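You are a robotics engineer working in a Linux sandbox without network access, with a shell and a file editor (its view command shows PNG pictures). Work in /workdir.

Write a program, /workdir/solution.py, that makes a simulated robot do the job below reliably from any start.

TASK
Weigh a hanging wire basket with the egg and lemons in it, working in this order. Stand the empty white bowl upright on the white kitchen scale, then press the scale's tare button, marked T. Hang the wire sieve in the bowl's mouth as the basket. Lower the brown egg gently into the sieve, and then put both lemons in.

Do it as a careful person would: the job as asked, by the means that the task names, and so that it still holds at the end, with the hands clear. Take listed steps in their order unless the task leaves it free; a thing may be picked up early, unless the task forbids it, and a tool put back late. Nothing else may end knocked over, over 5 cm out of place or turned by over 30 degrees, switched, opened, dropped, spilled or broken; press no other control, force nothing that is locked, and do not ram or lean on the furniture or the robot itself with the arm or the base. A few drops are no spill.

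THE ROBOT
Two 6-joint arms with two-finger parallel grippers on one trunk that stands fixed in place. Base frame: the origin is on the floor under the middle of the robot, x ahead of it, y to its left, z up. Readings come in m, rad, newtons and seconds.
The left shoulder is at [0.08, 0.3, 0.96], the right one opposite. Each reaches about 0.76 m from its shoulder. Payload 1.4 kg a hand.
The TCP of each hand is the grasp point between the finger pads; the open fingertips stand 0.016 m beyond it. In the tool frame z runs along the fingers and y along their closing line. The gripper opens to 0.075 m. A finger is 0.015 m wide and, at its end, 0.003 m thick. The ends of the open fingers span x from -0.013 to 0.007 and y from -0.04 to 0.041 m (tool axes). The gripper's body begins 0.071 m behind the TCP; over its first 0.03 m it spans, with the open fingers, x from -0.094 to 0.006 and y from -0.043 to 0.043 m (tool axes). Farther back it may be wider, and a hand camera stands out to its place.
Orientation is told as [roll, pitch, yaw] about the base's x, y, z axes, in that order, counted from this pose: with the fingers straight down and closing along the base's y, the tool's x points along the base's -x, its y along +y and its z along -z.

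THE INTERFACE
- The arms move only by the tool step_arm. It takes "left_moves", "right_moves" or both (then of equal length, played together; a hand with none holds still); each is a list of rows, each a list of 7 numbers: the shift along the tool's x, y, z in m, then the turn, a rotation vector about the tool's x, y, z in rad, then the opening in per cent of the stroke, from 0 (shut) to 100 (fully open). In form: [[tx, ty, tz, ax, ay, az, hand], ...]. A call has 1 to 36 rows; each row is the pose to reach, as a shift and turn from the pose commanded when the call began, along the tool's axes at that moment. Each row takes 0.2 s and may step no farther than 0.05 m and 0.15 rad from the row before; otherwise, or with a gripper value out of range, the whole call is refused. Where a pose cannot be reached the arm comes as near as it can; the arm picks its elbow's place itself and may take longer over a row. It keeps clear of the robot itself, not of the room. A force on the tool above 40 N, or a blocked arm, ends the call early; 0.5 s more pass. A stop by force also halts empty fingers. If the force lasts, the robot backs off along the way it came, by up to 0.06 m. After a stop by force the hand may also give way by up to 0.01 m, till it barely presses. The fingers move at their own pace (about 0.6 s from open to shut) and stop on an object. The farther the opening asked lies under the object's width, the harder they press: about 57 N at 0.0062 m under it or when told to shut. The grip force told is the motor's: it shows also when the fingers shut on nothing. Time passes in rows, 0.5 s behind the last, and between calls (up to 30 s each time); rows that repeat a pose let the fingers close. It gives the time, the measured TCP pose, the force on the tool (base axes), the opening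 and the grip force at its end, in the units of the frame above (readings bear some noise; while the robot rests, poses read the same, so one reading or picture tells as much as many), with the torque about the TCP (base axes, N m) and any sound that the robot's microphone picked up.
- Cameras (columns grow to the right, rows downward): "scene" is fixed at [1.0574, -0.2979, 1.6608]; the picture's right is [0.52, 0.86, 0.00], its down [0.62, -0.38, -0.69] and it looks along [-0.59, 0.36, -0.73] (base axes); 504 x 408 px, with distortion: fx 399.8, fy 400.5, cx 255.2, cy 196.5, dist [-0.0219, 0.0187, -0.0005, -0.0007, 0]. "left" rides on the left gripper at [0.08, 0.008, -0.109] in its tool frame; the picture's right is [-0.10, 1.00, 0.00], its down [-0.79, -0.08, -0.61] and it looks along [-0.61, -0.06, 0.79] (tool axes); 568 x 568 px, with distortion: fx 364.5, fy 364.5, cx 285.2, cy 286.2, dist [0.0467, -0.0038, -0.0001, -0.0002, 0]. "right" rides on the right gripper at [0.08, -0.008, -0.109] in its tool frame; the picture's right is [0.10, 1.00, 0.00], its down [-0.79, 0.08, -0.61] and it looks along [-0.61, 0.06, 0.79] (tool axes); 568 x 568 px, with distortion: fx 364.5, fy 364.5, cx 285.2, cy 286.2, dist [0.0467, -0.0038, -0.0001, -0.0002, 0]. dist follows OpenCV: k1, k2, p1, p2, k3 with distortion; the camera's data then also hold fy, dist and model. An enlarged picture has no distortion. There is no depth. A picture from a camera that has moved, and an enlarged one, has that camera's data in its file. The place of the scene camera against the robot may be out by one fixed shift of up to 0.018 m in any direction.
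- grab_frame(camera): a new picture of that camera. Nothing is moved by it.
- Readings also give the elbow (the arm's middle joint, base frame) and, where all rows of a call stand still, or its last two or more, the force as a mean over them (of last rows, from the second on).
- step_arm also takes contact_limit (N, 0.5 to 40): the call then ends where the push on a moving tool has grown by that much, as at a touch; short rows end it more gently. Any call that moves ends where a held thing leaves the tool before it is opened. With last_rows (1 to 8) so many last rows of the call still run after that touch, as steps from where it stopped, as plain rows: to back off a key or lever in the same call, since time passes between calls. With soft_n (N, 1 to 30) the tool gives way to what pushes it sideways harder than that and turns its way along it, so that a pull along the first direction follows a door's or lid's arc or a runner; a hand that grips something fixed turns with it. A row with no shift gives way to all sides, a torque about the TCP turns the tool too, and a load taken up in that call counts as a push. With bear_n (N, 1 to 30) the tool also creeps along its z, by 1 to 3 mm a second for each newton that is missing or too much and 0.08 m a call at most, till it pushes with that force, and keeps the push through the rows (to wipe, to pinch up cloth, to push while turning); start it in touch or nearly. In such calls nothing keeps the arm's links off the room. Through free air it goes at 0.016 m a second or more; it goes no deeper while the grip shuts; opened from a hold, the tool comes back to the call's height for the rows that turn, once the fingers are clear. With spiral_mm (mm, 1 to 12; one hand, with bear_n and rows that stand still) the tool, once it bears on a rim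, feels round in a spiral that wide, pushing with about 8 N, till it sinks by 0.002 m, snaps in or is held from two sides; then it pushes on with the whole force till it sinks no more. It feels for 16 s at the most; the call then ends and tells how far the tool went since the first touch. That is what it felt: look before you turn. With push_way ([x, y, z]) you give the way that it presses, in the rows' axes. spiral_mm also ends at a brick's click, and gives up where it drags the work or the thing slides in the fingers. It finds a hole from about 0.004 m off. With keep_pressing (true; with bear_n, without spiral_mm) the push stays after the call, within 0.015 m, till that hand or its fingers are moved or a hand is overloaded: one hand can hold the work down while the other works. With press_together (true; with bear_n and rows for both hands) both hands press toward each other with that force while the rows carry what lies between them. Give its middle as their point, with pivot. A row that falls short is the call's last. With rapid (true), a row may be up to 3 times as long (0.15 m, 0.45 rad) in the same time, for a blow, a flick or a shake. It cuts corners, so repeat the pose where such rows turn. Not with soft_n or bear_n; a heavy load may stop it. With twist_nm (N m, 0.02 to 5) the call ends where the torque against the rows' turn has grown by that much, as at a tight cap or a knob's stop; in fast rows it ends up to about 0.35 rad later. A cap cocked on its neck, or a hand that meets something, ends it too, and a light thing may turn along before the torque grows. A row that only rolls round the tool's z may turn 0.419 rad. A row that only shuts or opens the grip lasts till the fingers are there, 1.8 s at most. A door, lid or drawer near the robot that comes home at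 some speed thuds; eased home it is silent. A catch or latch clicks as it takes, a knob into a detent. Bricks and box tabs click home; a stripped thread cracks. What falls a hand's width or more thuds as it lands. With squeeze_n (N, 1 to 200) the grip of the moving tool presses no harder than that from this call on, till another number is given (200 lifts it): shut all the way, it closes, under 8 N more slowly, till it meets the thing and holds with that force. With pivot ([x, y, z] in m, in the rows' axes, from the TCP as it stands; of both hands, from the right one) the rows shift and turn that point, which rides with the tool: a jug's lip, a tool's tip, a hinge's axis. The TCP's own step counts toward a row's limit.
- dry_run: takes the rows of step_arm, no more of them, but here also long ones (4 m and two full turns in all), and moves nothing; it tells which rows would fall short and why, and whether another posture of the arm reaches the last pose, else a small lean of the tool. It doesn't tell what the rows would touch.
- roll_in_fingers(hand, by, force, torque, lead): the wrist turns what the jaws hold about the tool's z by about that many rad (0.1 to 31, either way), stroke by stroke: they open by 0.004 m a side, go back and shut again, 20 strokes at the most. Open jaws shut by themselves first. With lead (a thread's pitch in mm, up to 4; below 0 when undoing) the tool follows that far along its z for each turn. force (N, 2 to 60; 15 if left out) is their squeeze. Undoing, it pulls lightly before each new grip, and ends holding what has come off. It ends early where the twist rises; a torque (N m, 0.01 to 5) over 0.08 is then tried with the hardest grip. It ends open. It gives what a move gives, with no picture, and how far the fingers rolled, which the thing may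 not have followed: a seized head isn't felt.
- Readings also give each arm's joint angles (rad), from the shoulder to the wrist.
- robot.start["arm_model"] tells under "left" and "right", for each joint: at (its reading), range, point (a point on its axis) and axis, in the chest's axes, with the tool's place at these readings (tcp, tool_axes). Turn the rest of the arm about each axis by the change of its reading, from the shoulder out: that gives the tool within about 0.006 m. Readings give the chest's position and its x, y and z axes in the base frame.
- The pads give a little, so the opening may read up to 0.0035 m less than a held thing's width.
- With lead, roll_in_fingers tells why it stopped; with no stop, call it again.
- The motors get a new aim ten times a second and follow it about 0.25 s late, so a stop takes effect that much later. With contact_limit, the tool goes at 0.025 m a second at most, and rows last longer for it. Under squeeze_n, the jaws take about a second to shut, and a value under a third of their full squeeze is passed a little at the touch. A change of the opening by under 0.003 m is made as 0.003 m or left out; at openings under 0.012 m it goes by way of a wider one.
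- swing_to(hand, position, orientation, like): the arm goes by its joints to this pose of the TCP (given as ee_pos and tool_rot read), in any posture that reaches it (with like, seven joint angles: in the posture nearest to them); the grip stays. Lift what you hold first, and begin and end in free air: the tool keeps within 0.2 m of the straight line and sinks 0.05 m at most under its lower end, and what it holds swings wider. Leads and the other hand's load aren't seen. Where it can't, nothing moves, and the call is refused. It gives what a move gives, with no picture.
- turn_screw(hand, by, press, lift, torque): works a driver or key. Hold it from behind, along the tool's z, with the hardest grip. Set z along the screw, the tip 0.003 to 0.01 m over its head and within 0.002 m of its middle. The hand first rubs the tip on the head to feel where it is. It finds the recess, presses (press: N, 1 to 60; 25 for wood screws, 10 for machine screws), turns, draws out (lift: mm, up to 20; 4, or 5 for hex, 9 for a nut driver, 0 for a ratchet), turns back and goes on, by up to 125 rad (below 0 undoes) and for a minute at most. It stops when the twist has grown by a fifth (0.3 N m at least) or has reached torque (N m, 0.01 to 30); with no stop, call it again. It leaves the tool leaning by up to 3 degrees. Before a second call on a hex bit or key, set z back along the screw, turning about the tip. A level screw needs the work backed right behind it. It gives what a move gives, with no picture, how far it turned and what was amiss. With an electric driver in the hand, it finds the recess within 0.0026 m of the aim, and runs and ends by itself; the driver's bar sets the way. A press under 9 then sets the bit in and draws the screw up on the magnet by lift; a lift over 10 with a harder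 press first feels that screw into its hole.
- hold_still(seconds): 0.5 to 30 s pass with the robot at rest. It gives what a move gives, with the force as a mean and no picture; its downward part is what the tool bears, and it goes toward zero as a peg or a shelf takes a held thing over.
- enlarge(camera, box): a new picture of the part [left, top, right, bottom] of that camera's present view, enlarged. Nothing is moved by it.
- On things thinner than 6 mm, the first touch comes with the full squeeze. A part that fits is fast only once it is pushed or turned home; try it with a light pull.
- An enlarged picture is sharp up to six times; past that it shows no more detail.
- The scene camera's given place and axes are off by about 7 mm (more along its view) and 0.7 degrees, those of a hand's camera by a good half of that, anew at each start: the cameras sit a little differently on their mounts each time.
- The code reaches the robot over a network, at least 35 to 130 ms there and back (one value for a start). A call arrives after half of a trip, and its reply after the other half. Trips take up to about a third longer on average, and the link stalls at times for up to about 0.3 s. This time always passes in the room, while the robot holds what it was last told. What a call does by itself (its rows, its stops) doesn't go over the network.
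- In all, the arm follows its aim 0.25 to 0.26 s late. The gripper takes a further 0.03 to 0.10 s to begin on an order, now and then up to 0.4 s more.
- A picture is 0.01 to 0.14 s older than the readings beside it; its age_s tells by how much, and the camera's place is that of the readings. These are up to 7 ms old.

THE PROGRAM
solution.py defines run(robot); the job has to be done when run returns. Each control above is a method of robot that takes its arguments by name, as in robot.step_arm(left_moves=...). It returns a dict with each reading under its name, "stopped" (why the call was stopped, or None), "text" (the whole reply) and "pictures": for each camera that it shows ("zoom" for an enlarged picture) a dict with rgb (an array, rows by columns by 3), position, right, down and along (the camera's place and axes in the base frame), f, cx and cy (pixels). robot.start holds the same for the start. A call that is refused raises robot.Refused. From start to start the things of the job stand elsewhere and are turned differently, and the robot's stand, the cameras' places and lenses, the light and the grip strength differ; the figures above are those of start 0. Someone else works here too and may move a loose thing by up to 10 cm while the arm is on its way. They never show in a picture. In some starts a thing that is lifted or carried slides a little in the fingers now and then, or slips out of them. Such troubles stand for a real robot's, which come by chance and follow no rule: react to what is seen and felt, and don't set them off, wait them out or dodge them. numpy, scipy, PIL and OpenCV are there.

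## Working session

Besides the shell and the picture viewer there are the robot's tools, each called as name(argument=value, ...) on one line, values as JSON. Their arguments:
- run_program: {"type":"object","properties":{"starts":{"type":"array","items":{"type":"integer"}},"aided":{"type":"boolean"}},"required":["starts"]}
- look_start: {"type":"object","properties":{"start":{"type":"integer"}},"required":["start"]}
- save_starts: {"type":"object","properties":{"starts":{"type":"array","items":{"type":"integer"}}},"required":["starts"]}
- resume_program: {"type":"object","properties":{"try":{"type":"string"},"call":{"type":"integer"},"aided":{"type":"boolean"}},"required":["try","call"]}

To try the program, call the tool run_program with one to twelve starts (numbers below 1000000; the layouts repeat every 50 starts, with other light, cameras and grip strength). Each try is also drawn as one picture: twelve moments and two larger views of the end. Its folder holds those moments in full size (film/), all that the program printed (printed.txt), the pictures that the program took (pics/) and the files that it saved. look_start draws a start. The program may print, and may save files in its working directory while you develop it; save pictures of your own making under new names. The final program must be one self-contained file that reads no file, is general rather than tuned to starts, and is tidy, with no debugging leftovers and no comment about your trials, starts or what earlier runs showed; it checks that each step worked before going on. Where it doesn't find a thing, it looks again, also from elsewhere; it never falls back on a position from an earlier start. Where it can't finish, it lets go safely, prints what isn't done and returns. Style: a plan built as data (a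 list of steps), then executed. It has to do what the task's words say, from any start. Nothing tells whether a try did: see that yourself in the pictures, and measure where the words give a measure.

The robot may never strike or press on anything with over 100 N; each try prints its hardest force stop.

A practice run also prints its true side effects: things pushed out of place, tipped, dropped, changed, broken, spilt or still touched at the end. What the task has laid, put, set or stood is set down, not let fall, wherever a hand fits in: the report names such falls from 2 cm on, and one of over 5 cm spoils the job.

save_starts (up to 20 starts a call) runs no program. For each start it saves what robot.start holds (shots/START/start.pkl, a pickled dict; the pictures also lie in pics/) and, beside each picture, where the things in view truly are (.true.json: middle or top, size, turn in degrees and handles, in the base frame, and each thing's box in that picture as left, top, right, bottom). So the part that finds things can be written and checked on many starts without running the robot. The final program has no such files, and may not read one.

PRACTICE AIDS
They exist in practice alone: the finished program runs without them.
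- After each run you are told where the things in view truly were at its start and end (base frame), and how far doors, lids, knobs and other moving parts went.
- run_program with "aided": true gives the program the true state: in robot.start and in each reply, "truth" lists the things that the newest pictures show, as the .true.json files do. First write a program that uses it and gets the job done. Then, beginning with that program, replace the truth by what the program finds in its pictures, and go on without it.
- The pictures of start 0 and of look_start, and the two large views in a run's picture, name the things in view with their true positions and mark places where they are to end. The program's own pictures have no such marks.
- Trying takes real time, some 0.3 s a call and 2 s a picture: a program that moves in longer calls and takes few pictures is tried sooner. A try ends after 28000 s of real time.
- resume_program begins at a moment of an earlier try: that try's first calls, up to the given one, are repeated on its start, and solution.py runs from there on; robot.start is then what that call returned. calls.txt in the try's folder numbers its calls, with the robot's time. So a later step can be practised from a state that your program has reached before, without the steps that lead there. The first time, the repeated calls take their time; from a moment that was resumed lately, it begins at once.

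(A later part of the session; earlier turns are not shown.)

```bash
cd /workdir && wc -l src/*.py && cat src/a_geometry.py src/b_shapes.py
```

```text
  201 src/a_geometry.py
  195 src/b_shapes.py
  173 src/c_vision.py
  140 src/d_world.py
  189 src/e_eyes.py
  337 src/f_planner.py
  113 src/g_arm.py
  362 src/h_job.py
 1710 total
"""Weigh an egg and two lemons in a wire sieve that hangs in a bowl on a kitchen scale.

The things are found by fitting their outlines to the pictures. One least-squares estimate
holds their poses together with the errors of the cameras and the joints, so every look also
calibrates the robot. Grasps, set-downs and paths are searched for within reach and clear of
the things. The job itself is the list PLAN at the end of the file.

Lengths are in metres and angles in radians. A pose is a 4 x 4 matrix in the base frame.
"""
from collections import Counter, namedtuple
from contextlib import suppress
from dataclasses import dataclass

import cv2
import numpy as np
from scipy.ndimage import gaussian_filter1d, map_coordinates
from scipy.spatial.transform import Rotation

COUNTER = 0.90                                  # height of the worktop
WORK_MIDDLE, WORK_SPAN = (0.56, 0.02), (0.28, 0.52)    # the part of it that the arms can reach
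SIDES = {"left": 1, "right": -1}
X, Y, Z = range(3)
UP = np.array([0.0, 0.0, 1.0])
DEG = np.pi / 180


class Setback(Exception):
    """Something did not go as planned; the step has to begin again."""


# ---------------------------------------------------------------- poses

def shift(x=0.0, y=0.0, z=0.0):
    """Translation; with arrays, a batch of them."""
    offset = np.stack(np.broadcast_arrays(x, y, z), -1)
    pose = np.tile(np.eye(4), offset.shape[:-1] + (1, 1))
    pose[..., :3, 3] = offset
    return pose


def spin(axis, angle):
    """Rotation about X, Y or Z; with an array, a batch of them."""
    pose = np.tile(np.eye(4), np.shape(angle) + (1, 1))
    i, j = (axis + 1) % 3, (axis + 2) % 3
    pose[..., i, i] = pose[..., j, j] = np.cos(angle)
    pose[..., j, i] = np.sin(angle)
    pose[..., i, j] = -np.sin(angle)
    return pose


def pointing(heading, tilt):
    """Tool with level closing line whose fingers lean from straight down toward heading."""
    return spin(Z, heading) @ spin(Y, np.pi - tilt)


def moved(pose, offset):
    pose = pose.copy()
    pose[..., :3, 3] += offset
    return pose


def place(pose, points):
    """Points given in the pose's frame, told in the frame around it."""
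    return points @ np.swapaxes(pose[..., :3, :3], -1, -2) + pose[..., None, :3, 3]


def nudged(pose, twist):
    """The pose shifted by twist[:3] and turned about its own origin by twist[3:]."""
    pose = moved(pose, twist[:3])
    pose[:3, :3] = Rotation.from_rotvec(twist[3:]).as_matrix() @ pose[:3, :3]
    return pose


def gap(goal, pose):
    """The twist that nudges pose onto goal."""
    turn = Rotation.from_matrix(goal[:3, :3] @ pose[:3, :3].T).as_rotvec()
    return np.r_[goal[:3, 3] - pose[:3, 3], turn]


def is_near(one, other, length, angle):
    twist = gap(one, other)
    return norm(twist[:3]) < length and norm(twist[3:]) < angle


def lever(arm):
    """Maps a twist about one point to the same twist about the point that lies arm from it."""
    matrix = np.eye(6)
    matrix[:3, 3:] = np.cross(np.eye(3), arm).T
    return matrix


def both(rotation):
    """Turns the two halves of a twist."""
    return np.kron(np.eye(2), rotation[:3, :3])


def yaw_of(pose):
    return np.arctan2(pose[..., 1, 0], pose[..., 0, 0])


def tilt_of(pose):
    return np.arccos(np.clip(pose[..., 2, 2], -1, 1))


inverse, norm = np.linalg.inv, np.linalg.norm


# ---------------------------------------------------------------- the arm's build

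UPPER_ARM, FOREARM, WRIST = 0.264, 0.2522, 0.074
TOOL_OFFSET = (0.0433, 0.0, 0.1666)
JOINT_AXES = (Z, Y, Y, Y, X, Z)
JOINT_LOW = np.array([-2.5, -1.53, 0.0, -1.29, -1.53, -2.05])
JOINT_HIGH = np.array([2.5, 2.05, 2.81, 1.77, 1.53, 2.05])
STROKE = 0.075


def arm_base(side):
    return np.array([0.06, 0.3 * SIDES[side], 0.96])


def links(side, joints):
    """The frames at the six joints, and the tool's as the seventh."""
    steps = (arm_base(side), (0.02, 0, 0), (0, 0, UPPER_ARM), (0, 0, FOREARM), (0, 0, WRIST), (0, 0, 0))
    frames, pose = [], np.eye(4)
    for k, (step, axis) in enumerate(zip(steps, JOINT_AXES)):
        pose = pose @ shift(*step) @ spin(axis, joints[..., k])
        frames.append(pose)
    return frames + [pose @ shift(*TOOL_OFFSET)]


def tool_at(side, joints):
    return links(side, joints)[-1]


def joints_for(side, pose):
    """Elbow-up joint angles for a tool pose, and the length by which the arm could still stretch."""
    wrist = (pose @ inverse(shift(*TOOL_OFFSET)))[..., :3, 3] - arm_base(side)
    swing = np.arctan2(wrist[..., 1], wrist[..., 0])
    local = spin(Z, -swing) @ pose
    pitch = np.arctan2(local[..., 0, 2], local[..., 2, 2]) % (2 * np.pi)
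    hand = spin(Y, -pitch) @ local
    out = np.hypot(wrist[..., 0], wrist[..., 1]) - 0.02 - WRIST * np.sin(pitch)
    up = wrist[..., 2] - WRIST * np.cos(pitch)
    length = np.hypot(out, up)
    elbow = np.arccos(np.clip((length ** 2 - UPPER_ARM ** 2 - FOREARM ** 2) / (2 * UPPER_ARM * FOREARM), -1, 1))
    shoulder = np.arctan2(out, up) - np.arctan2(FOREARM * np.sin(elbow), UPPER_ARM + FOREARM * np.cos(elbow))
    joints = np.stack([swing, shoulder, elbow, pitch - shoulder - elbow, -np.arcsin(hand[..., 1, 2]),
                       np.arctan2(-hand[..., 0, 1], hand[..., 0, 0])], -1)
    return joints, UPPER_ARM + FOREARM - length


# Cross sections of a finger from tip to root: tool z, its edge on the -x side, its thickness.
FINGER = np.array([[0.016, -0.006, 0.003], [0.0, -0.020, 0.006], [-0.020, -0.038, 0.011],
                   [-0.037, -0.056, 0.019], [-0.050, -0.076, 0.026], [-0.057, -0.095, 0.027],
                   [-0.070, -0.095, 0.027]])
FINGER_EDGE = 0.007                             # its straight edge, on the +x side


def block(low, high, counts=(2, 2, 2)):
    """A grid of points through a box."""
    return np.stack(np.meshgrid(*map(np.linspace, low, high, counts)), -1).reshape(-1, 3)


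def ring(radius, height=0.0, count=90):
    angle = np.linspace(0, 2 * np.pi, count)
    return np.c_[radius * np.cos(angle), radius * np.sin(angle), np.full(count, height)]


def balls(points, radius):
    """Rows of x, y, z and radius: the form in which a body is tested for clearance."""
    return np.c_[points, np.full(len(points), radius)]


def hand_parts(opening):
    """Points on the hand in the tool frame, as a list of roughly convex parts."""
    finger = []
    for z in np.linspace(0.016, -0.070, 12):
        edge, thickness = (np.interp(-z, -FINGER[:, 0], FINGER[:, k]) for k in (1, 2))
        across = int((FINGER_EDGE - edge) / 0.02) + 2
        finger.append(block((edge, opening / 2, z), (FINGER_EDGE, opening / 2 + thickness, z), (across, 2, 1)))
    finger = np.concatenate(finger)
    rails = np.r_[block((-0.096, -0.043, -0.088), (0.006, 0.043, -0.066), (2, 7, 2)),
                  block((-0.08, -0.043, -0.088), (-0.01, 0.043, -0.088), (5, 2, 1))]
    motor = np.concatenate([ring(0.03, z, 9)[:-1] for z in (-0.105, -0.13, -0.16, -0.195)]) - (TOOL_OFFSET[0], 0, 0)
    stalk = block((0.0, 0, -0.12), (0.07, 0, -0.118), (9, 1, 1))
    camera = block((0.072, -0.018, -0.13), (0.1, 0.018, -0.102), (3, 3, 3))
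    return [finger, finger * (1, -1, 1), rails, motor, stalk, camera]


def hand_body(opening):
    return np.concatenate(list(map(balls, hand_parts(opening), (0, 0, 0.002, 0.004, 0.006, 0))))


def link_parts(side, joints):
    """Points around the upper arm, the forearm and the wrist in the base frame."""
    frames = links(side, joints)
    return [place(frames[1], block((-0.04, -0.04, -0.1), (0.04, 0.04, UPPER_ARM + 0.04))),
            place(frames[2], block((-0.1, -0.04, -0.04), (0.035, 0.04, 0.06))),
            place(frames[2], block((-0.06, -0.035, 0.04), (0.035, 0.035, FOREARM + 0.035))),
            place(frames[3], block((-0.095, -0.035, 0.03), (0.03, 0.035, WRIST + 0.035)))]


# ---------------------------------------------------------------- the things' shapes

LIGHT, DARK, EITHER = 1, -1, 2                  # kinds of stroke: an edge, named after what it encloses,
WIRE, HOOP = 3, 4                               # a free wire, and one that borders a surface
WIRE_RADIUS = 0.0024


def strokes(line, count, kind):
    """A line, running anticlockwise round what it encloses, cut into strokes of five points."""
    line = np.asarray(line, float)
    run = np.r_[0, np.cumsum(norm(np.diff(line, axis=0), axis=1))]
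    at = (np.arange(count * 5) + 0.5) * run[-1] / (count * 5)
    points = np.stack([np.interp(at, run, line[:, k]) for k in range(3)], -1)
    return points.reshape(count, 5, 3), np.full(count, kind)


def joined(*parts):
    return tuple(np.concatenate(column) for column in zip(*parts))


def rounded_box(length, width, radius, height):
    arcs = ring(radius, height, 49)[:-1]
    corners = np.repeat([(1, 1, 0), (-1, 1, 0), (-1, -1, 0), (1, -1, 0)], 12, axis=0)
    line = arcs + corners * (length / 2 - radius, width / 2 - radius, 0)
    return np.r_[line, line[:1]]


def box_distance(points, middle, half):
    beyond = np.abs(points - np.float32(middle)) - np.float32(half)
    return norm(np.maximum(beyond, 0), axis=-1) + np.minimum(beyond.max(-1), 0)


class Shell:
    """A thin wall of revolution, given by its middle line as (radius, height) pairs."""

    def __init__(self, profile, thickness):
        self.profile = np.array(profile)
        line = strokes(np.c_[self.profile, self.profile[:, 0] * 0], 40, WIRE)[0].reshape(-1, 3)[:, :2]
        cells = np.stack(np.mgrid[0:0.2:0.001, -0.1:0.2:0.001], -1)
        nearest = np.min([norm(cells - point, axis=-1) for point in line], axis=0)
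        self.table = np.float32(nearest - thickness / 2)
        self.body = balls(np.concatenate([ring(r, h, 19)[:-1] for r, h in self.profile[1:]]), thickness / 2)

    def distance(self, points):
        row = np.hypot(points[..., 0], points[..., 1]) * 1000 + 0.5
        column = points[..., 2] * 1000 + 100.5
        return self.table[np.minimum(row, 199).astype(int), np.clip(column, 0, 299).astype(int)]


class Shape:
    """What is known of a kind of thing. Its frame has z up and x along its length."""
    channel = "grey"            # the picture's channel that shows its outline
    stance = np.eye(4)          # its pose when it stands on a flat top at the origin
    leanings = ()               # other ways in which it can lie there
    period = 2 * np.pi          # the turn after which it looks the same
    yaw_step = 5 * DEG
    turn = 1.0                  # how far it may be turned when it is first seen
    slack = 0.0007              # how well its outline is known
    wobble = 0.3 * DEG          # how well its stance is known
    telling = 0.35              # the share of its outline that has to be in sight to know it
    faint, fair, sure = 0.3, 0.55, 0.7          # the shares of that which the picture has to bear out
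    steep = 0.55                # seen at a lower slope, its outline can be mistaken
    free = ((0.0, 0.17),)       # circles along it, as middle and radius, in which no unknown thing stands

    def colour_fits(self, colour):
        return True


class Scale(Shape):
    height, size, free = 0.018, 0.14, ((0.0, 0.2),)
    pan = shift(0.018, 0, height)
    button = shift(-0.0855, -0.055, height + 0.003)
    display = shift(-0.085, 0, height)
    edges = joined(strokes(rounded_box(0.2196, 0.17, 0.02, height), 64, LIGHT),
                   strokes(place(display, rounded_box(0.0238, 0.0604, 0.0003, 0)), 24, DARK),
                   strokes(place(button, ring(0.009, -0.001)), 12, DARK))
    patch = place(pan, ring(0.04, count=9))

    def outline(self, eye):
        points, kinds = self.edges
        facing = (np.cross(points[:, -1] - points[:, 0], UP) * (eye - points[:, 2])).sum(1) > 0
        return points - np.where(facing, 0.0033, 0.0005)[:, None, None] * (kinds == LIGHT)[:, None, None] * UP, kinds

    def distance(self, points):
        return box_distance(points, (0, 0, self.height / 2), (0.11, 0.085, self.height / 2))


class Bowl(Shape):
    height, size, free = 0.067, 0.09, ((0.0, 0.18),)
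    yaw_step, turn = 2 * np.pi, 0.01
    wall = Shell([(0, 0.002), (0.032, 0.002), (0.046, 0.013), (0.0575, 0.026), (0.0655, 0.041),
                  (0.070, 0.055), (0.0725, 0.066)], 0.004)
    flank = np.array([(0.043, 0.012), (0.0565, 0.025), (0.066, 0.04), (0.0716, 0.0545), (0.0743, height)])
    body = wall.body
    patch = ring(0.045, height, 9)

    def outline(self, eye):
        """The rim; for an eye that is about level with it, the contour from the side."""
        away, above = np.hypot(*eye[:2]), eye[2] - self.height
        radius, height = self.flank.T
        if above > self.steep * away:
            return strokes(ring(radius[-1], self.height), 60, LIGHT)
        grazed = np.arccos(np.clip((radius - np.gradient(radius, height) * (height - eye[2])) / away, -1, 1))
        across = np.linspace(grazed[-1], 2 * np.pi * (above > 0) - grazed[-1], 40)
        arcs = ((grazed, radius, height), (-grazed, radius, height), (across, *self.flank[-1]))
        lines = [(spin(Z, angles + np.arctan2(eye[1], eye[0])) @ shift(out, 0, up))[:, :3, 3]
                 for angles, out, up in arcs]
        return joined(*(strokes(line, 20, EITHER) for line in lines))

    def distance(self, points):
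        return self.wall.distance(points)

    def colour_fits(self, colour):
        return abs(colour[0] - colour[2]) < 0.06


class Sieve(Shape):
    """The x axis runs from the handle to the hook."""
    height, size, radius, free = 0.0815, 0.17, 0.0864, ((0.0, 0.2), (-0.28, 0.11))
    stance = spin(Y, -6.5 * DEG)
    leanings = (shift(z=0.004) @ spin(Y, -14 * DEG), shift(z=0.0106) @ spin(Y, -21.5 * DEG))    # on its handle
    yaw_step, slack, wobble, steep = 2.5 * DEG, 0.0018, 1.5 * DEG, 0.4
    wall = Shell([(0, 0.002), (0.033, 0.002), (0.051, 0.011), (0.061, 0.021), (0.071, 0.04),
                  (0.076, 0.057), (0.081, 0.07), (0.0845, 0.081)], 0.005)
    prong = np.array([(-0.088, 0.017, height), (-0.12, 0.0095, height), (-0.225, 0.0117, height),
                      (-0.231, 0.008, height), (-0.234, 0, height)])
    edges = joined(strokes(ring(radius, height), 56, HOOP), strokes(prong, 22, WIRE),
                   strokes(prong * (1, -1, 1), 22, WIRE))
    droop = shift(-0.14, 0, height) @ spin(Y, 25 * DEG) @ shift(0.14, 0, -height)   # if it turns in the fingers
    body = np.r_[wall.body, balls(edges[0][56::3, 2], 0.002), balls([(0.1, 0, height)], 0.012),
                 balls(place(droop, wall.body[::2, :3]), 0.0025)]
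    patch = ring(0.045, height, 9)

    def outline(self, eye):
        return self.edges

    def distance(self, points):
        handle = box_distance(points, (-0.162, 0, self.height), (0.075, 0.013, 0.002))
        hook = box_distance(points, (0.098, 0, self.height), (0.012, 0.016, 0.003))
        return np.minimum(self.wall.distance(points), np.minimum(handle, hook))


class Fruit(Shape):
    """An egg or a lemon: an ellipsoid about its middle."""
    height, period, yaw_step, wobble = 0.0, np.pi, 30 * DEG, 4 * DEG
    telling, fair, steep = 0.22, 0.4, 0.0

    def __init__(self, channel, length, width, slack, warmth):
        self.channel, self.slack, self.warmth = channel, slack, warmth
        self.radius, self.size = width / 2, length * 0.75
        self.axes = np.array([length, width, width]) / 2
        self.stance = shift(z=self.radius)
        self.body = np.array([(along * length, 0, 0, thick * width) for along, thick in
                              ((-0.45, 0.12), (-0.2, 0.4), (0, 0.5), (0.2, 0.4), (0.45, 0.12))])
        self.patch = np.r_[ring(0.7 * self.radius, count=9), ring(0.4 * self.radius, 0.6 * self.radius, 9)]

    def outline(self, eye):
        sight = eye / self.axes
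        far = max(norm(sight), 1.1)
        facing = spin(Z, np.arctan2(sight[1], sight[0])) @ spin(Y, np.arccos(sight[2] / norm(sight)))
        return strokes(place(facing, ring(np.sqrt(1 - far ** -2), 1 / far)) * self.axes, 32, LIGHT)

    def distance(self, points):
        axes = np.float32(self.axes)
        level = norm(points / axes, axis=-1) + 1e-6
        return (level - 1) * level / (norm(points / axes ** 2, axis=-1) + 1e-4)

    def colour_fits(self, colour):
        warmth = colour[0] - colour[2]
        return self.warmth[0] < warmth < self.warmth[1] and colour[0] - colour[1] > 0.05


class Fingers(Shape):
    """The open fingers as their own camera sees them."""
    slack, size = 0.0004, 0.08
    outer = np.array([(0.006, 0.0232, -0.051), (0.006, 0.0180, -0.038), (0.006, 0.0107, -0.021),
                      (0.006, 0.0063, -0.009), (0.006, 0.0046, 0.002), (0.006, 0.0023, 0.0145)])
    inner = np.array([(0.006, 0.0, 0.015), (-0.006, 0.0, 0.014), (-0.030, 0.0005, -0.013), (-0.045, 0.002, -0.028)])

    def __init__(self, opening):
        points, kinds = joined(strokes(self.outer, 16, DARK), strokes(self.inner, 12, DARK),
                               strokes([self.outer[-1], self.inner[0]], 2, DARK))
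        points = points + (0, opening / 2, 0)
        self.edges = joined((points, kinds), (points[:, ::-1] * (1, -1, 1), kinds))

    def outline(self, eye):
        return self.edges


SCALE, BOWL, SIEVE = Scale(), Bowl(), Sieve()
EGG = Fruit("brown", 0.055, 0.042, slack=0.0014, warmth=(0.11, 0.27))
LEMON = Fruit("yellow", 0.076, 0.057, slack=0.002, warmth=(0.27, 0.7))
THINGS = {"scale": SCALE, "bowl": BOWL, "sieve": SIEVE, "egg": EGG, "first lemon": LEMON, "second lemon": LEMON}
```

```bash
cd /workdir && cat src/c_vision.py src/d_world.py
```

```text
# ---------------------------------------------------------------- pictures

class View:
    """One picture, with what is needed to measure in it."""

    def __init__(self, source, picture, white):
        self.source, self.picture = source, picture
        rgb = np.float32(picture["rgb"]) / np.float32(white)
        self.colour = rgb / (rgb.sum(-1, keepdims=True) + 12)
        red, green, blue = np.moveaxis(self.colour, -1, 0)
        yellow = cv2.GaussianBlur(green - blue, (0, 0), 0.7)
        near_yellow = np.maximum(cv2.dilate(yellow, np.ones((5, 5))) - 0.13, 0)
        self.channels = {"grey": np.log(rgb.mean(-1) + 10),
                         "yellow": 4 * np.clip(yellow, 0.09, 0.2),
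                         "brown": 6 * np.clip(red - green - near_yellow, 0.02, 0.085)}
        self.hidden = np.zeros(rgb.shape[:2], np.uint8)
        self.told = camera_pose(picture)

    def pixels(self, points):
        """Where points of the camera's frame show."""
        depth = np.maximum(points[..., 2], 1e-3)
        x, y = points[..., 0] / depth, points[..., 1] / depth
        k1, k2, p1, p2, k3 = self.picture.get("dist", np.zeros(5))
        r2 = np.minimum(x * x + y * y, 2.5)
        gain = 1 + r2 * (k1 + r2 * (k2 + r2 * k3))
        x, y = x * gain + 2 * p1 * x * y + p2 * (r2 + 2 * x * x), y * gain + p1 * (r2 + 2 * y * y) + 2 * p2 * x * y
        f = self.picture["f"]
        pixels = np.stack([f * x + self.picture["cx"], self.picture.get("fy", f) * y + self.picture["cy"]], -1)
        return np.clip(pixels, -5000, 5000)

    def hide(self, points, border):
        """Mask out a convex body, given by points of the camera's frame."""
        points = points[points[:, 2] > 0.01]
        if len(points) > 2:
            hull = cv2.convexHull(np.int32(self.pixels(points)))
            cv2.fillConvexPoly(self.hidden, hull, 1)
            cv2.polylines(self.hidden, [hull], True, 1, 2 * border)

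    def shows(self, pixels):
        return sample(self.hidden, pixels, order=0, outside=1) == 0


def camera_pose(picture):
    pose = shift(*picture["position"])
    pose[:3, :3] = Rotation.from_matrix(np.c_[picture["right"], picture["down"], picture["along"]]).as_matrix()
    return pose


def sample(image, pixels, order=1, outside=None):
    return map_coordinates(image, [pixels[..., 1], pixels[..., 0]], order=order,
                           mode="nearest" if outside is None else "constant", cval=outside or 0)


def white_of(view, camera):
    """The camera's colour cast, taken from the grey worktop."""
    top = block((0.42, -0.35, COUNTER), (0.85, 0.35, COUNTER), (60, 90, 1))
    pixels = view.pixels(place(inverse(camera), top))
    column, row = np.int32(pixels[view.shows(pixels)]).T
    colour = np.median(view.colour[row, column], axis=0) if len(row) > 100 else np.ones(3)
    return colour / colour.mean()


def scan(view, camera, shape, guess, span, count):
    """The likeliest poses of a shape near a guess, from edges in the picture laid flat at its height."""
    cell, eye, level = 0.002, camera[:3, 3], guess[2, 3] + shape.height
    templates = []
    for yaw in (np.arange(0, shape.period, shape.yaw_step) + shape.period / 2) % shape.period - shape.period / 2:
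        pose = nudged(guess, np.r_[0, 0, 0, 0, 0, yaw])
        points, kinds = shape.outline((inverse(pose) @ camera)[:3, 3])
        rays = place(pose, points) - eye
        flat = (eye + rays * (level - eye[2]) / np.minimum(rays[..., 2:], -0.01) - guess[:3, 3]) @ (1, 1j, 0)
        templates.append((pose, flat[:, 2] / cell, np.exp(1j * np.angle(flat[:, -1] - flat[:, 0])) / 1j, kinds))
    half = int(min(max(np.abs(spots).max() for _, spots, _, _ in templates), 200)) + 2
    rows, columns = (int(reach / cell) + half for reach in span)
    ground = np.dstack([*np.mgrid[-rows:rows + 1, -columns:columns + 1] * cell + guess[:2, 3, None, None],
                        np.full((2 * rows + 1, 2 * columns + 1), level)])
    pixels = view.pixels(place(inverse(camera), ground))
    grey = shape.channel == "grey"
    blur = max(0.5, 0.4 * cell * view.picture["f"] / norm(guess[:3, 3] - eye))
    image = sample(cv2.GaussianBlur(view.channels[shape.channel], (0, 0), blur), pixels)
    down, across = np.gradient(cv2.GaussianBlur(image, (0, 0), 0.5))
    slope = -(down + 1j * across) * cv2.erode(np.uint8(view.shows(pixels)), np.ones((3, 3)))
    slope /= np.sqrt(cv2.GaussianBlur(np.abs(slope) ** 2, (0, 0), 2.5)) + (0.005 if grey else 0.1)
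    lines = slope * np.exp(1j * np.angle(slope)) * grey
    field = cv2.GaussianBlur(np.float32(np.dstack([slope.real, slope.imag, lines.real, lines.imag])), (0, 0), 1)
    scores = []
    for _, spots, normals, kinds in templates:
        steps, wires = 0.8 * normals * kinds * (kinds < EITHER), normals ** 2
        template = np.zeros((2 * half + 1, 2 * half + 1, 4), np.float32)
        at = np.clip(np.int32(np.round([spots.real, spots.imag])) + half, 0, 2 * half)
        np.add.at(template, tuple(at), np.c_[steps.real, steps.imag, wires.real, wires.imag])
        scores.append(cv2.matchTemplate(field, template, cv2.TM_CCORR))
    scores, found = np.array(scores), []
    for _ in range(count):
        turn, row, column = np.unravel_index(scores.argmax(), scores.shape)
        found.append(moved(templates[turn][0], np.array([row + half - rows, column + half - columns, 0]) * cell))
        turns = np.arange(turn - 3, turn + 4) % len(templates)
        scores[turns, max(row - 18, 0):row + 19, max(column - 18, 0):column + 19] = -np.inf
    return found


def edge_offsets(view, image, pixels, normals, kinds, wire_width, reach):
    """How far along each stroke's normal the picture has the edge, and whether it has one."""
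    steps = np.arange(-reach - 4, reach + 4.1, 0.5)
    probes = pixels[:, :, None] + steps[:, None] * normals[:, None, None]
    slopes = -2 * gaussian_filter1d(sample(image, probes), 1.5, axis=2, order=1)
    slope, texture = slopes.mean(1), 0.5 * gaussian_filter1d(slopes.std(1), 2, axis=1)
    width = np.clip(wire_width, 1, 8)[:, None, None]
    window = np.exp(-0.5 * ((steps[:, None] - steps) / width) ** 2) / (5 * width)
    edge, kinds = np.abs(slope) - texture, kinds[:, None]
    ridge, step = (np.einsum("sij,sj->si", window, profile) for profile in (edge, slope))
    response = np.select([kinds == WIRE, kinds == HOOP, kinds == EITHER], [ridge - np.abs(step) / 2, ridge, edge],
                         slope * kinds - texture)
    response *= view.shows(probes[:, 2])
    liking = np.tanh(response / 0.1) * np.exp(-0.5 * (steps / reach) ** 2)
    peak = (response[:, 1:-1] > response[:, :-2]) & (response[:, 1:-1] >= response[:, 2:])
    at = np.argmax(np.where(peak, liking[:, 1:-1], -1), axis=1) + 1
    before, top, after = (response[np.arange(len(at)), at + k] for k in (-1, 0, 1))
    offsets = steps[at] + 0.25 * np.clip((before - after) / np.minimum(before - 2 * top + after, -1e-9), -1, 1)
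    return offsets, (top > 0.008) & peak.any(1)


@dataclass
class Sighting:
    """A thing's pose in a camera's frame. root @ gap(true pose, relative) should equal target."""
    view: View
    relative: np.ndarray
    root: np.ndarray
    target: np.ndarray
    shown: float                # the share of the outline that nothing hides
    match: float                # the share of that which the picture bears out; less if a whole wire is missing
    guess: np.ndarray = None    # the pose in the base frame from which it was traced


def trace(view, shape, relative, covariance, reach, blocked=None):
    """Draw a shape's outline onto the picture's edges, beginning reach pixels around a guess."""
    start, prior, f = relative, inverse(covariance), view.picture["f"]
    image = view.channels[shape.channel]
    for reach in np.geomspace(max(reach, 3), 2.5, 7):
        points, kinds = shape.outline(inverse(relative)[:3, 3])
        points = place(relative, points)
        pixels, middle = view.pixels(points), points[:, 2]
        along = pixels[:, -1] - pixels[:, 0]
        normals = along[:, ::-1] * (-1, 1) / (norm(along, axis=1, keepdims=True) + 1e-9)
        depth = np.maximum(middle[:, 2], 0.01)
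        shown = view.shows(pixels).all(1)
        if blocked:
            shown &= ~blocked(middle)
        offsets, found = edge_offsets(view, image, pixels, normals, kinds, WIRE_RADIUS * f / depth, reach)
        pull = np.c_[normals, -(normals * middle[:, :2]).sum(1) / depth] * (f / depth)[:, None]
        slopes = np.c_[pull, np.cross(middle - relative[:3, 3], pull)]
        noise = np.hypot(0.5, 0.6 * shape.slack * f / depth)
        step = np.zeros(6)
        for _ in range(4):
            misses = offsets - slopes @ step
            weights = (found & shown) / (1 + (misses / np.maximum(noise, reach / 3)) ** 2) ** 2 / (2 * noise) ** 2
            information = slopes.T @ (weights[:, None] * slopes)
            evidence = slopes.T @ (weights * offsets)
            step = np.linalg.solve(information + prior, evidence + prior @ gap(start, relative))
        relative = nudged(relative, step)
    agrees = found & shown & (np.abs(offsets - slopes @ step) < 1.8 * noise)
    match = agrees.sum() / max(shown.sum(), 1)
    parts = [agrees[part].mean() for part in (shown & (kinds == WIRE), shown & (kinds == HOOP)) if part.sum() >= 15]
    match = np.sqrt(match * min([match, *parts]))
    values, vectors = np.linalg.eigh(information)
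    root = np.sqrt(np.maximum(values, 1e-6))[:, None] * vectors.T
    target = np.linalg.solve(root.T, evidence - information @ step)
    unknown = np.diag(np.r_[[shape.slack] * 3, [0.004] * 3] ** 2)
    unknown[:3, :3] += np.outer(relative[:3, 3], relative[:3, 3]) * (0.5 * shape.slack / shape.size) ** 2
    soften = inverse(np.linalg.cholesky(np.eye(6) + root @ unknown @ root.T))
    return Sighting(view, relative, soften @ root, soften @ target, shown.mean(), match)


# ---------------------------------------------------------------- the estimate

SAG = 0.25 * DEG                                # the part of a joint's error that changes with posture


def read_pose(reply, side):
    pose = shift(*reply[side + "_ee_pos"])
    pose[:3, :3] = Rotation.from_euler("xyz", reply[side + "_tool_rot"]).as_matrix()
    return pose @ spin(Y, np.pi)


def spread_of(across, up, tilt, turn):
    return np.array([across, across, up, tilt, tilt, turn])


class World:
    """A Kalman filter over the things' poses and the errors of the cameras and joints.

    A thing's pose is kept in the base frame, or in the tool's frame while a hand holds it.
    """

    def __init__(self, start):
        spreads = {"scene": spread_of(0.012, 0.012, 0.8 * DEG, 0.8 * DEG)}
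        for side in SIDES:
            spreads[side, "offset"] = np.full(6, 2 * DEG)
            spreads[side, "sag"] = np.full(6, SAG)
            spreads[side, "mount"] = spread_of(0.005, 0.005, 0.4 * DEG, 0.4 * DEG)
        self.errors = {key: np.zeros(6) for key in spreads}
        spreads.update({name: np.ones(6) for name in THINGS})
        self.slot = {key: slice(6 * k, 6 * k + 6) for k, key in enumerate(spreads)}
        self.covariance = np.diag(np.concatenate(list(spreads.values())) ** 2)
        self.mounts = {side: inverse(read_pose(start, side)) @ camera_pose(start["pictures"][side]) for side in SIDES}
        self.readings, self.openings = {}, {}
        self.poses, self.holders, self.spreads = {}, {}, {}
        self.origins = {}                       # where each thing stood when it was last picked up
        self.note(start)

    def note(self, reply):
        """Take in the arms' readings."""
        for side in SIDES:
            self.note_tool(side, read_pose(reply, side))
            self.openings[side] = reply[side + "_grip_width"]

    def note_tool(self, side, reading):
        joints = joints_for(side, reading)[0]
        kept = np.exp(-norm(joints - self.readings.get(side, joints)) / 0.8)
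        self.errors[side, "sag"] *= kept
        self.loosen((side, "sag"), kept, np.full(6, SAG) * np.sqrt(1 - kept ** 2))
        self.readings[side] = joints

    def loosen(self, key, kept, spread):
        slot = self.slot[key]
        self.covariance[slot] *= kept
        self.covariance[:, slot] *= kept
        self.covariance[slot, slot] += np.diag(spread ** 2)

    def put(self, name, pose, spread, holder=None):
        """Begin anew with a thing that has come to rest, or into a hand, at about this pose."""
        self.poses[name] = inverse(self.tool(holder)) @ pose if holder else pose
        self.holders[name], self.spreads[name] = holder, spread
        self.loosen(name, 0, spread)
        if holder:
            slot, pivot = self.slot[name], lever(self.poses[name][:3, 3])
            self.covariance[slot, slot] = pivot @ self.covariance[slot, slot] @ pivot.T

    def forget(self, name):
        for table in (self.poses, self.holders):
            table.pop(name, None)

    def offset(self, side):
        return self.errors[side, "offset"] + self.errors[side, "sag"]

    def joints(self, side):
        return self.readings[side] + self.offset(side)

    def tool(self, side):
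        return tool_at(side, self.joints(side))

    def pose(self, name):
        holder = self.holders[name]
        return self.tool(holder) @ self.poses[name] if holder else self.poses[name]

    def mount(self, side):
        return nudged(self.mounts[side], self.errors[side, "mount"])

    def camera(self, view):
        if view.source == "scene":
            return nudged(view.told, self.errors["scene"])
        return self.tool(view.source) @ self.mount(view.source)

    def slopes(self, key, side, point):
        """The twist at a point per change of the state: of its part key, carried by an arm or not."""
        slopes = np.zeros((6, len(self.covariance)))
        slopes[:, self.slot[key]] = both(self.tool(side)) if side else np.eye(6)
        if side:
            frames = links(side, self.joints(side))
            columns = [np.r_[np.cross(frame[:3, axis], point - frame[:3, 3]), frame[:3, axis]]
                       for frame, axis in zip(frames, JOINT_AXES)]
            slopes[:, self.slot[side, "offset"]] = slopes[:, self.slot[side, "sag"]] = np.transpose(columns)
        return slopes

    def expect(self, view, name):
        """A thing's pose in the frame of a view's camera, and its slopes. No name means the camera's own hand."""
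        side = view.source if view.source in SIDES else None
        camera = self.camera(view)
        pose = self.pose(name) if name else self.tool(side)
        of_camera = self.slopes((side, "mount") if side else "scene", side, camera[:3, 3])
        of_thing = self.slopes(name or (side, "sag"), self.holders[name] if name else side, pose[:3, 3])
        return inverse(camera) @ pose, both(camera).T @ (of_thing - lever(pose[:3, 3] - camera[:3, 3]) @ of_camera)

    def doubt(self, view, name):
        slopes = self.expect(view, name)[1]
        return slopes @ self.covariance @ slopes.T

    def weigh(self, sighting, name):
        """What is new in a sighting, its slopes, and the inverse of its covariance."""
        relative, slopes = self.expect(sighting.view, name)
        slopes = sighting.root @ slopes
        news = sighting.target - sighting.root @ gap(relative, sighting.relative)
        return news, slopes, inverse(slopes @ self.covariance @ slopes.T + np.eye(6))

    def surprise(self, sighting, name):
        news, _, weight = self.weigh(sighting, name)
        return np.sqrt(news @ weight @ news)

    def learn(self, sighting, name):
        applied = np.zeros(len(self.covariance))
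        for _ in range(3):
            news, slopes, weight = self.weigh(sighting, name)
            gain = self.covariance @ slopes.T @ weight
            step = gain @ (news + slopes @ applied) - applied
            applied += step
            for key in self.errors:
                self.errors[key] += step[self.slot[key]]
            for key in self.poses:
                self.poses[key] = nudged(self.poses[key], step[self.slot[key]])
        covariance = self.covariance - gain @ slopes @ self.covariance
        self.covariance = (covariance + covariance.T) / 2
```

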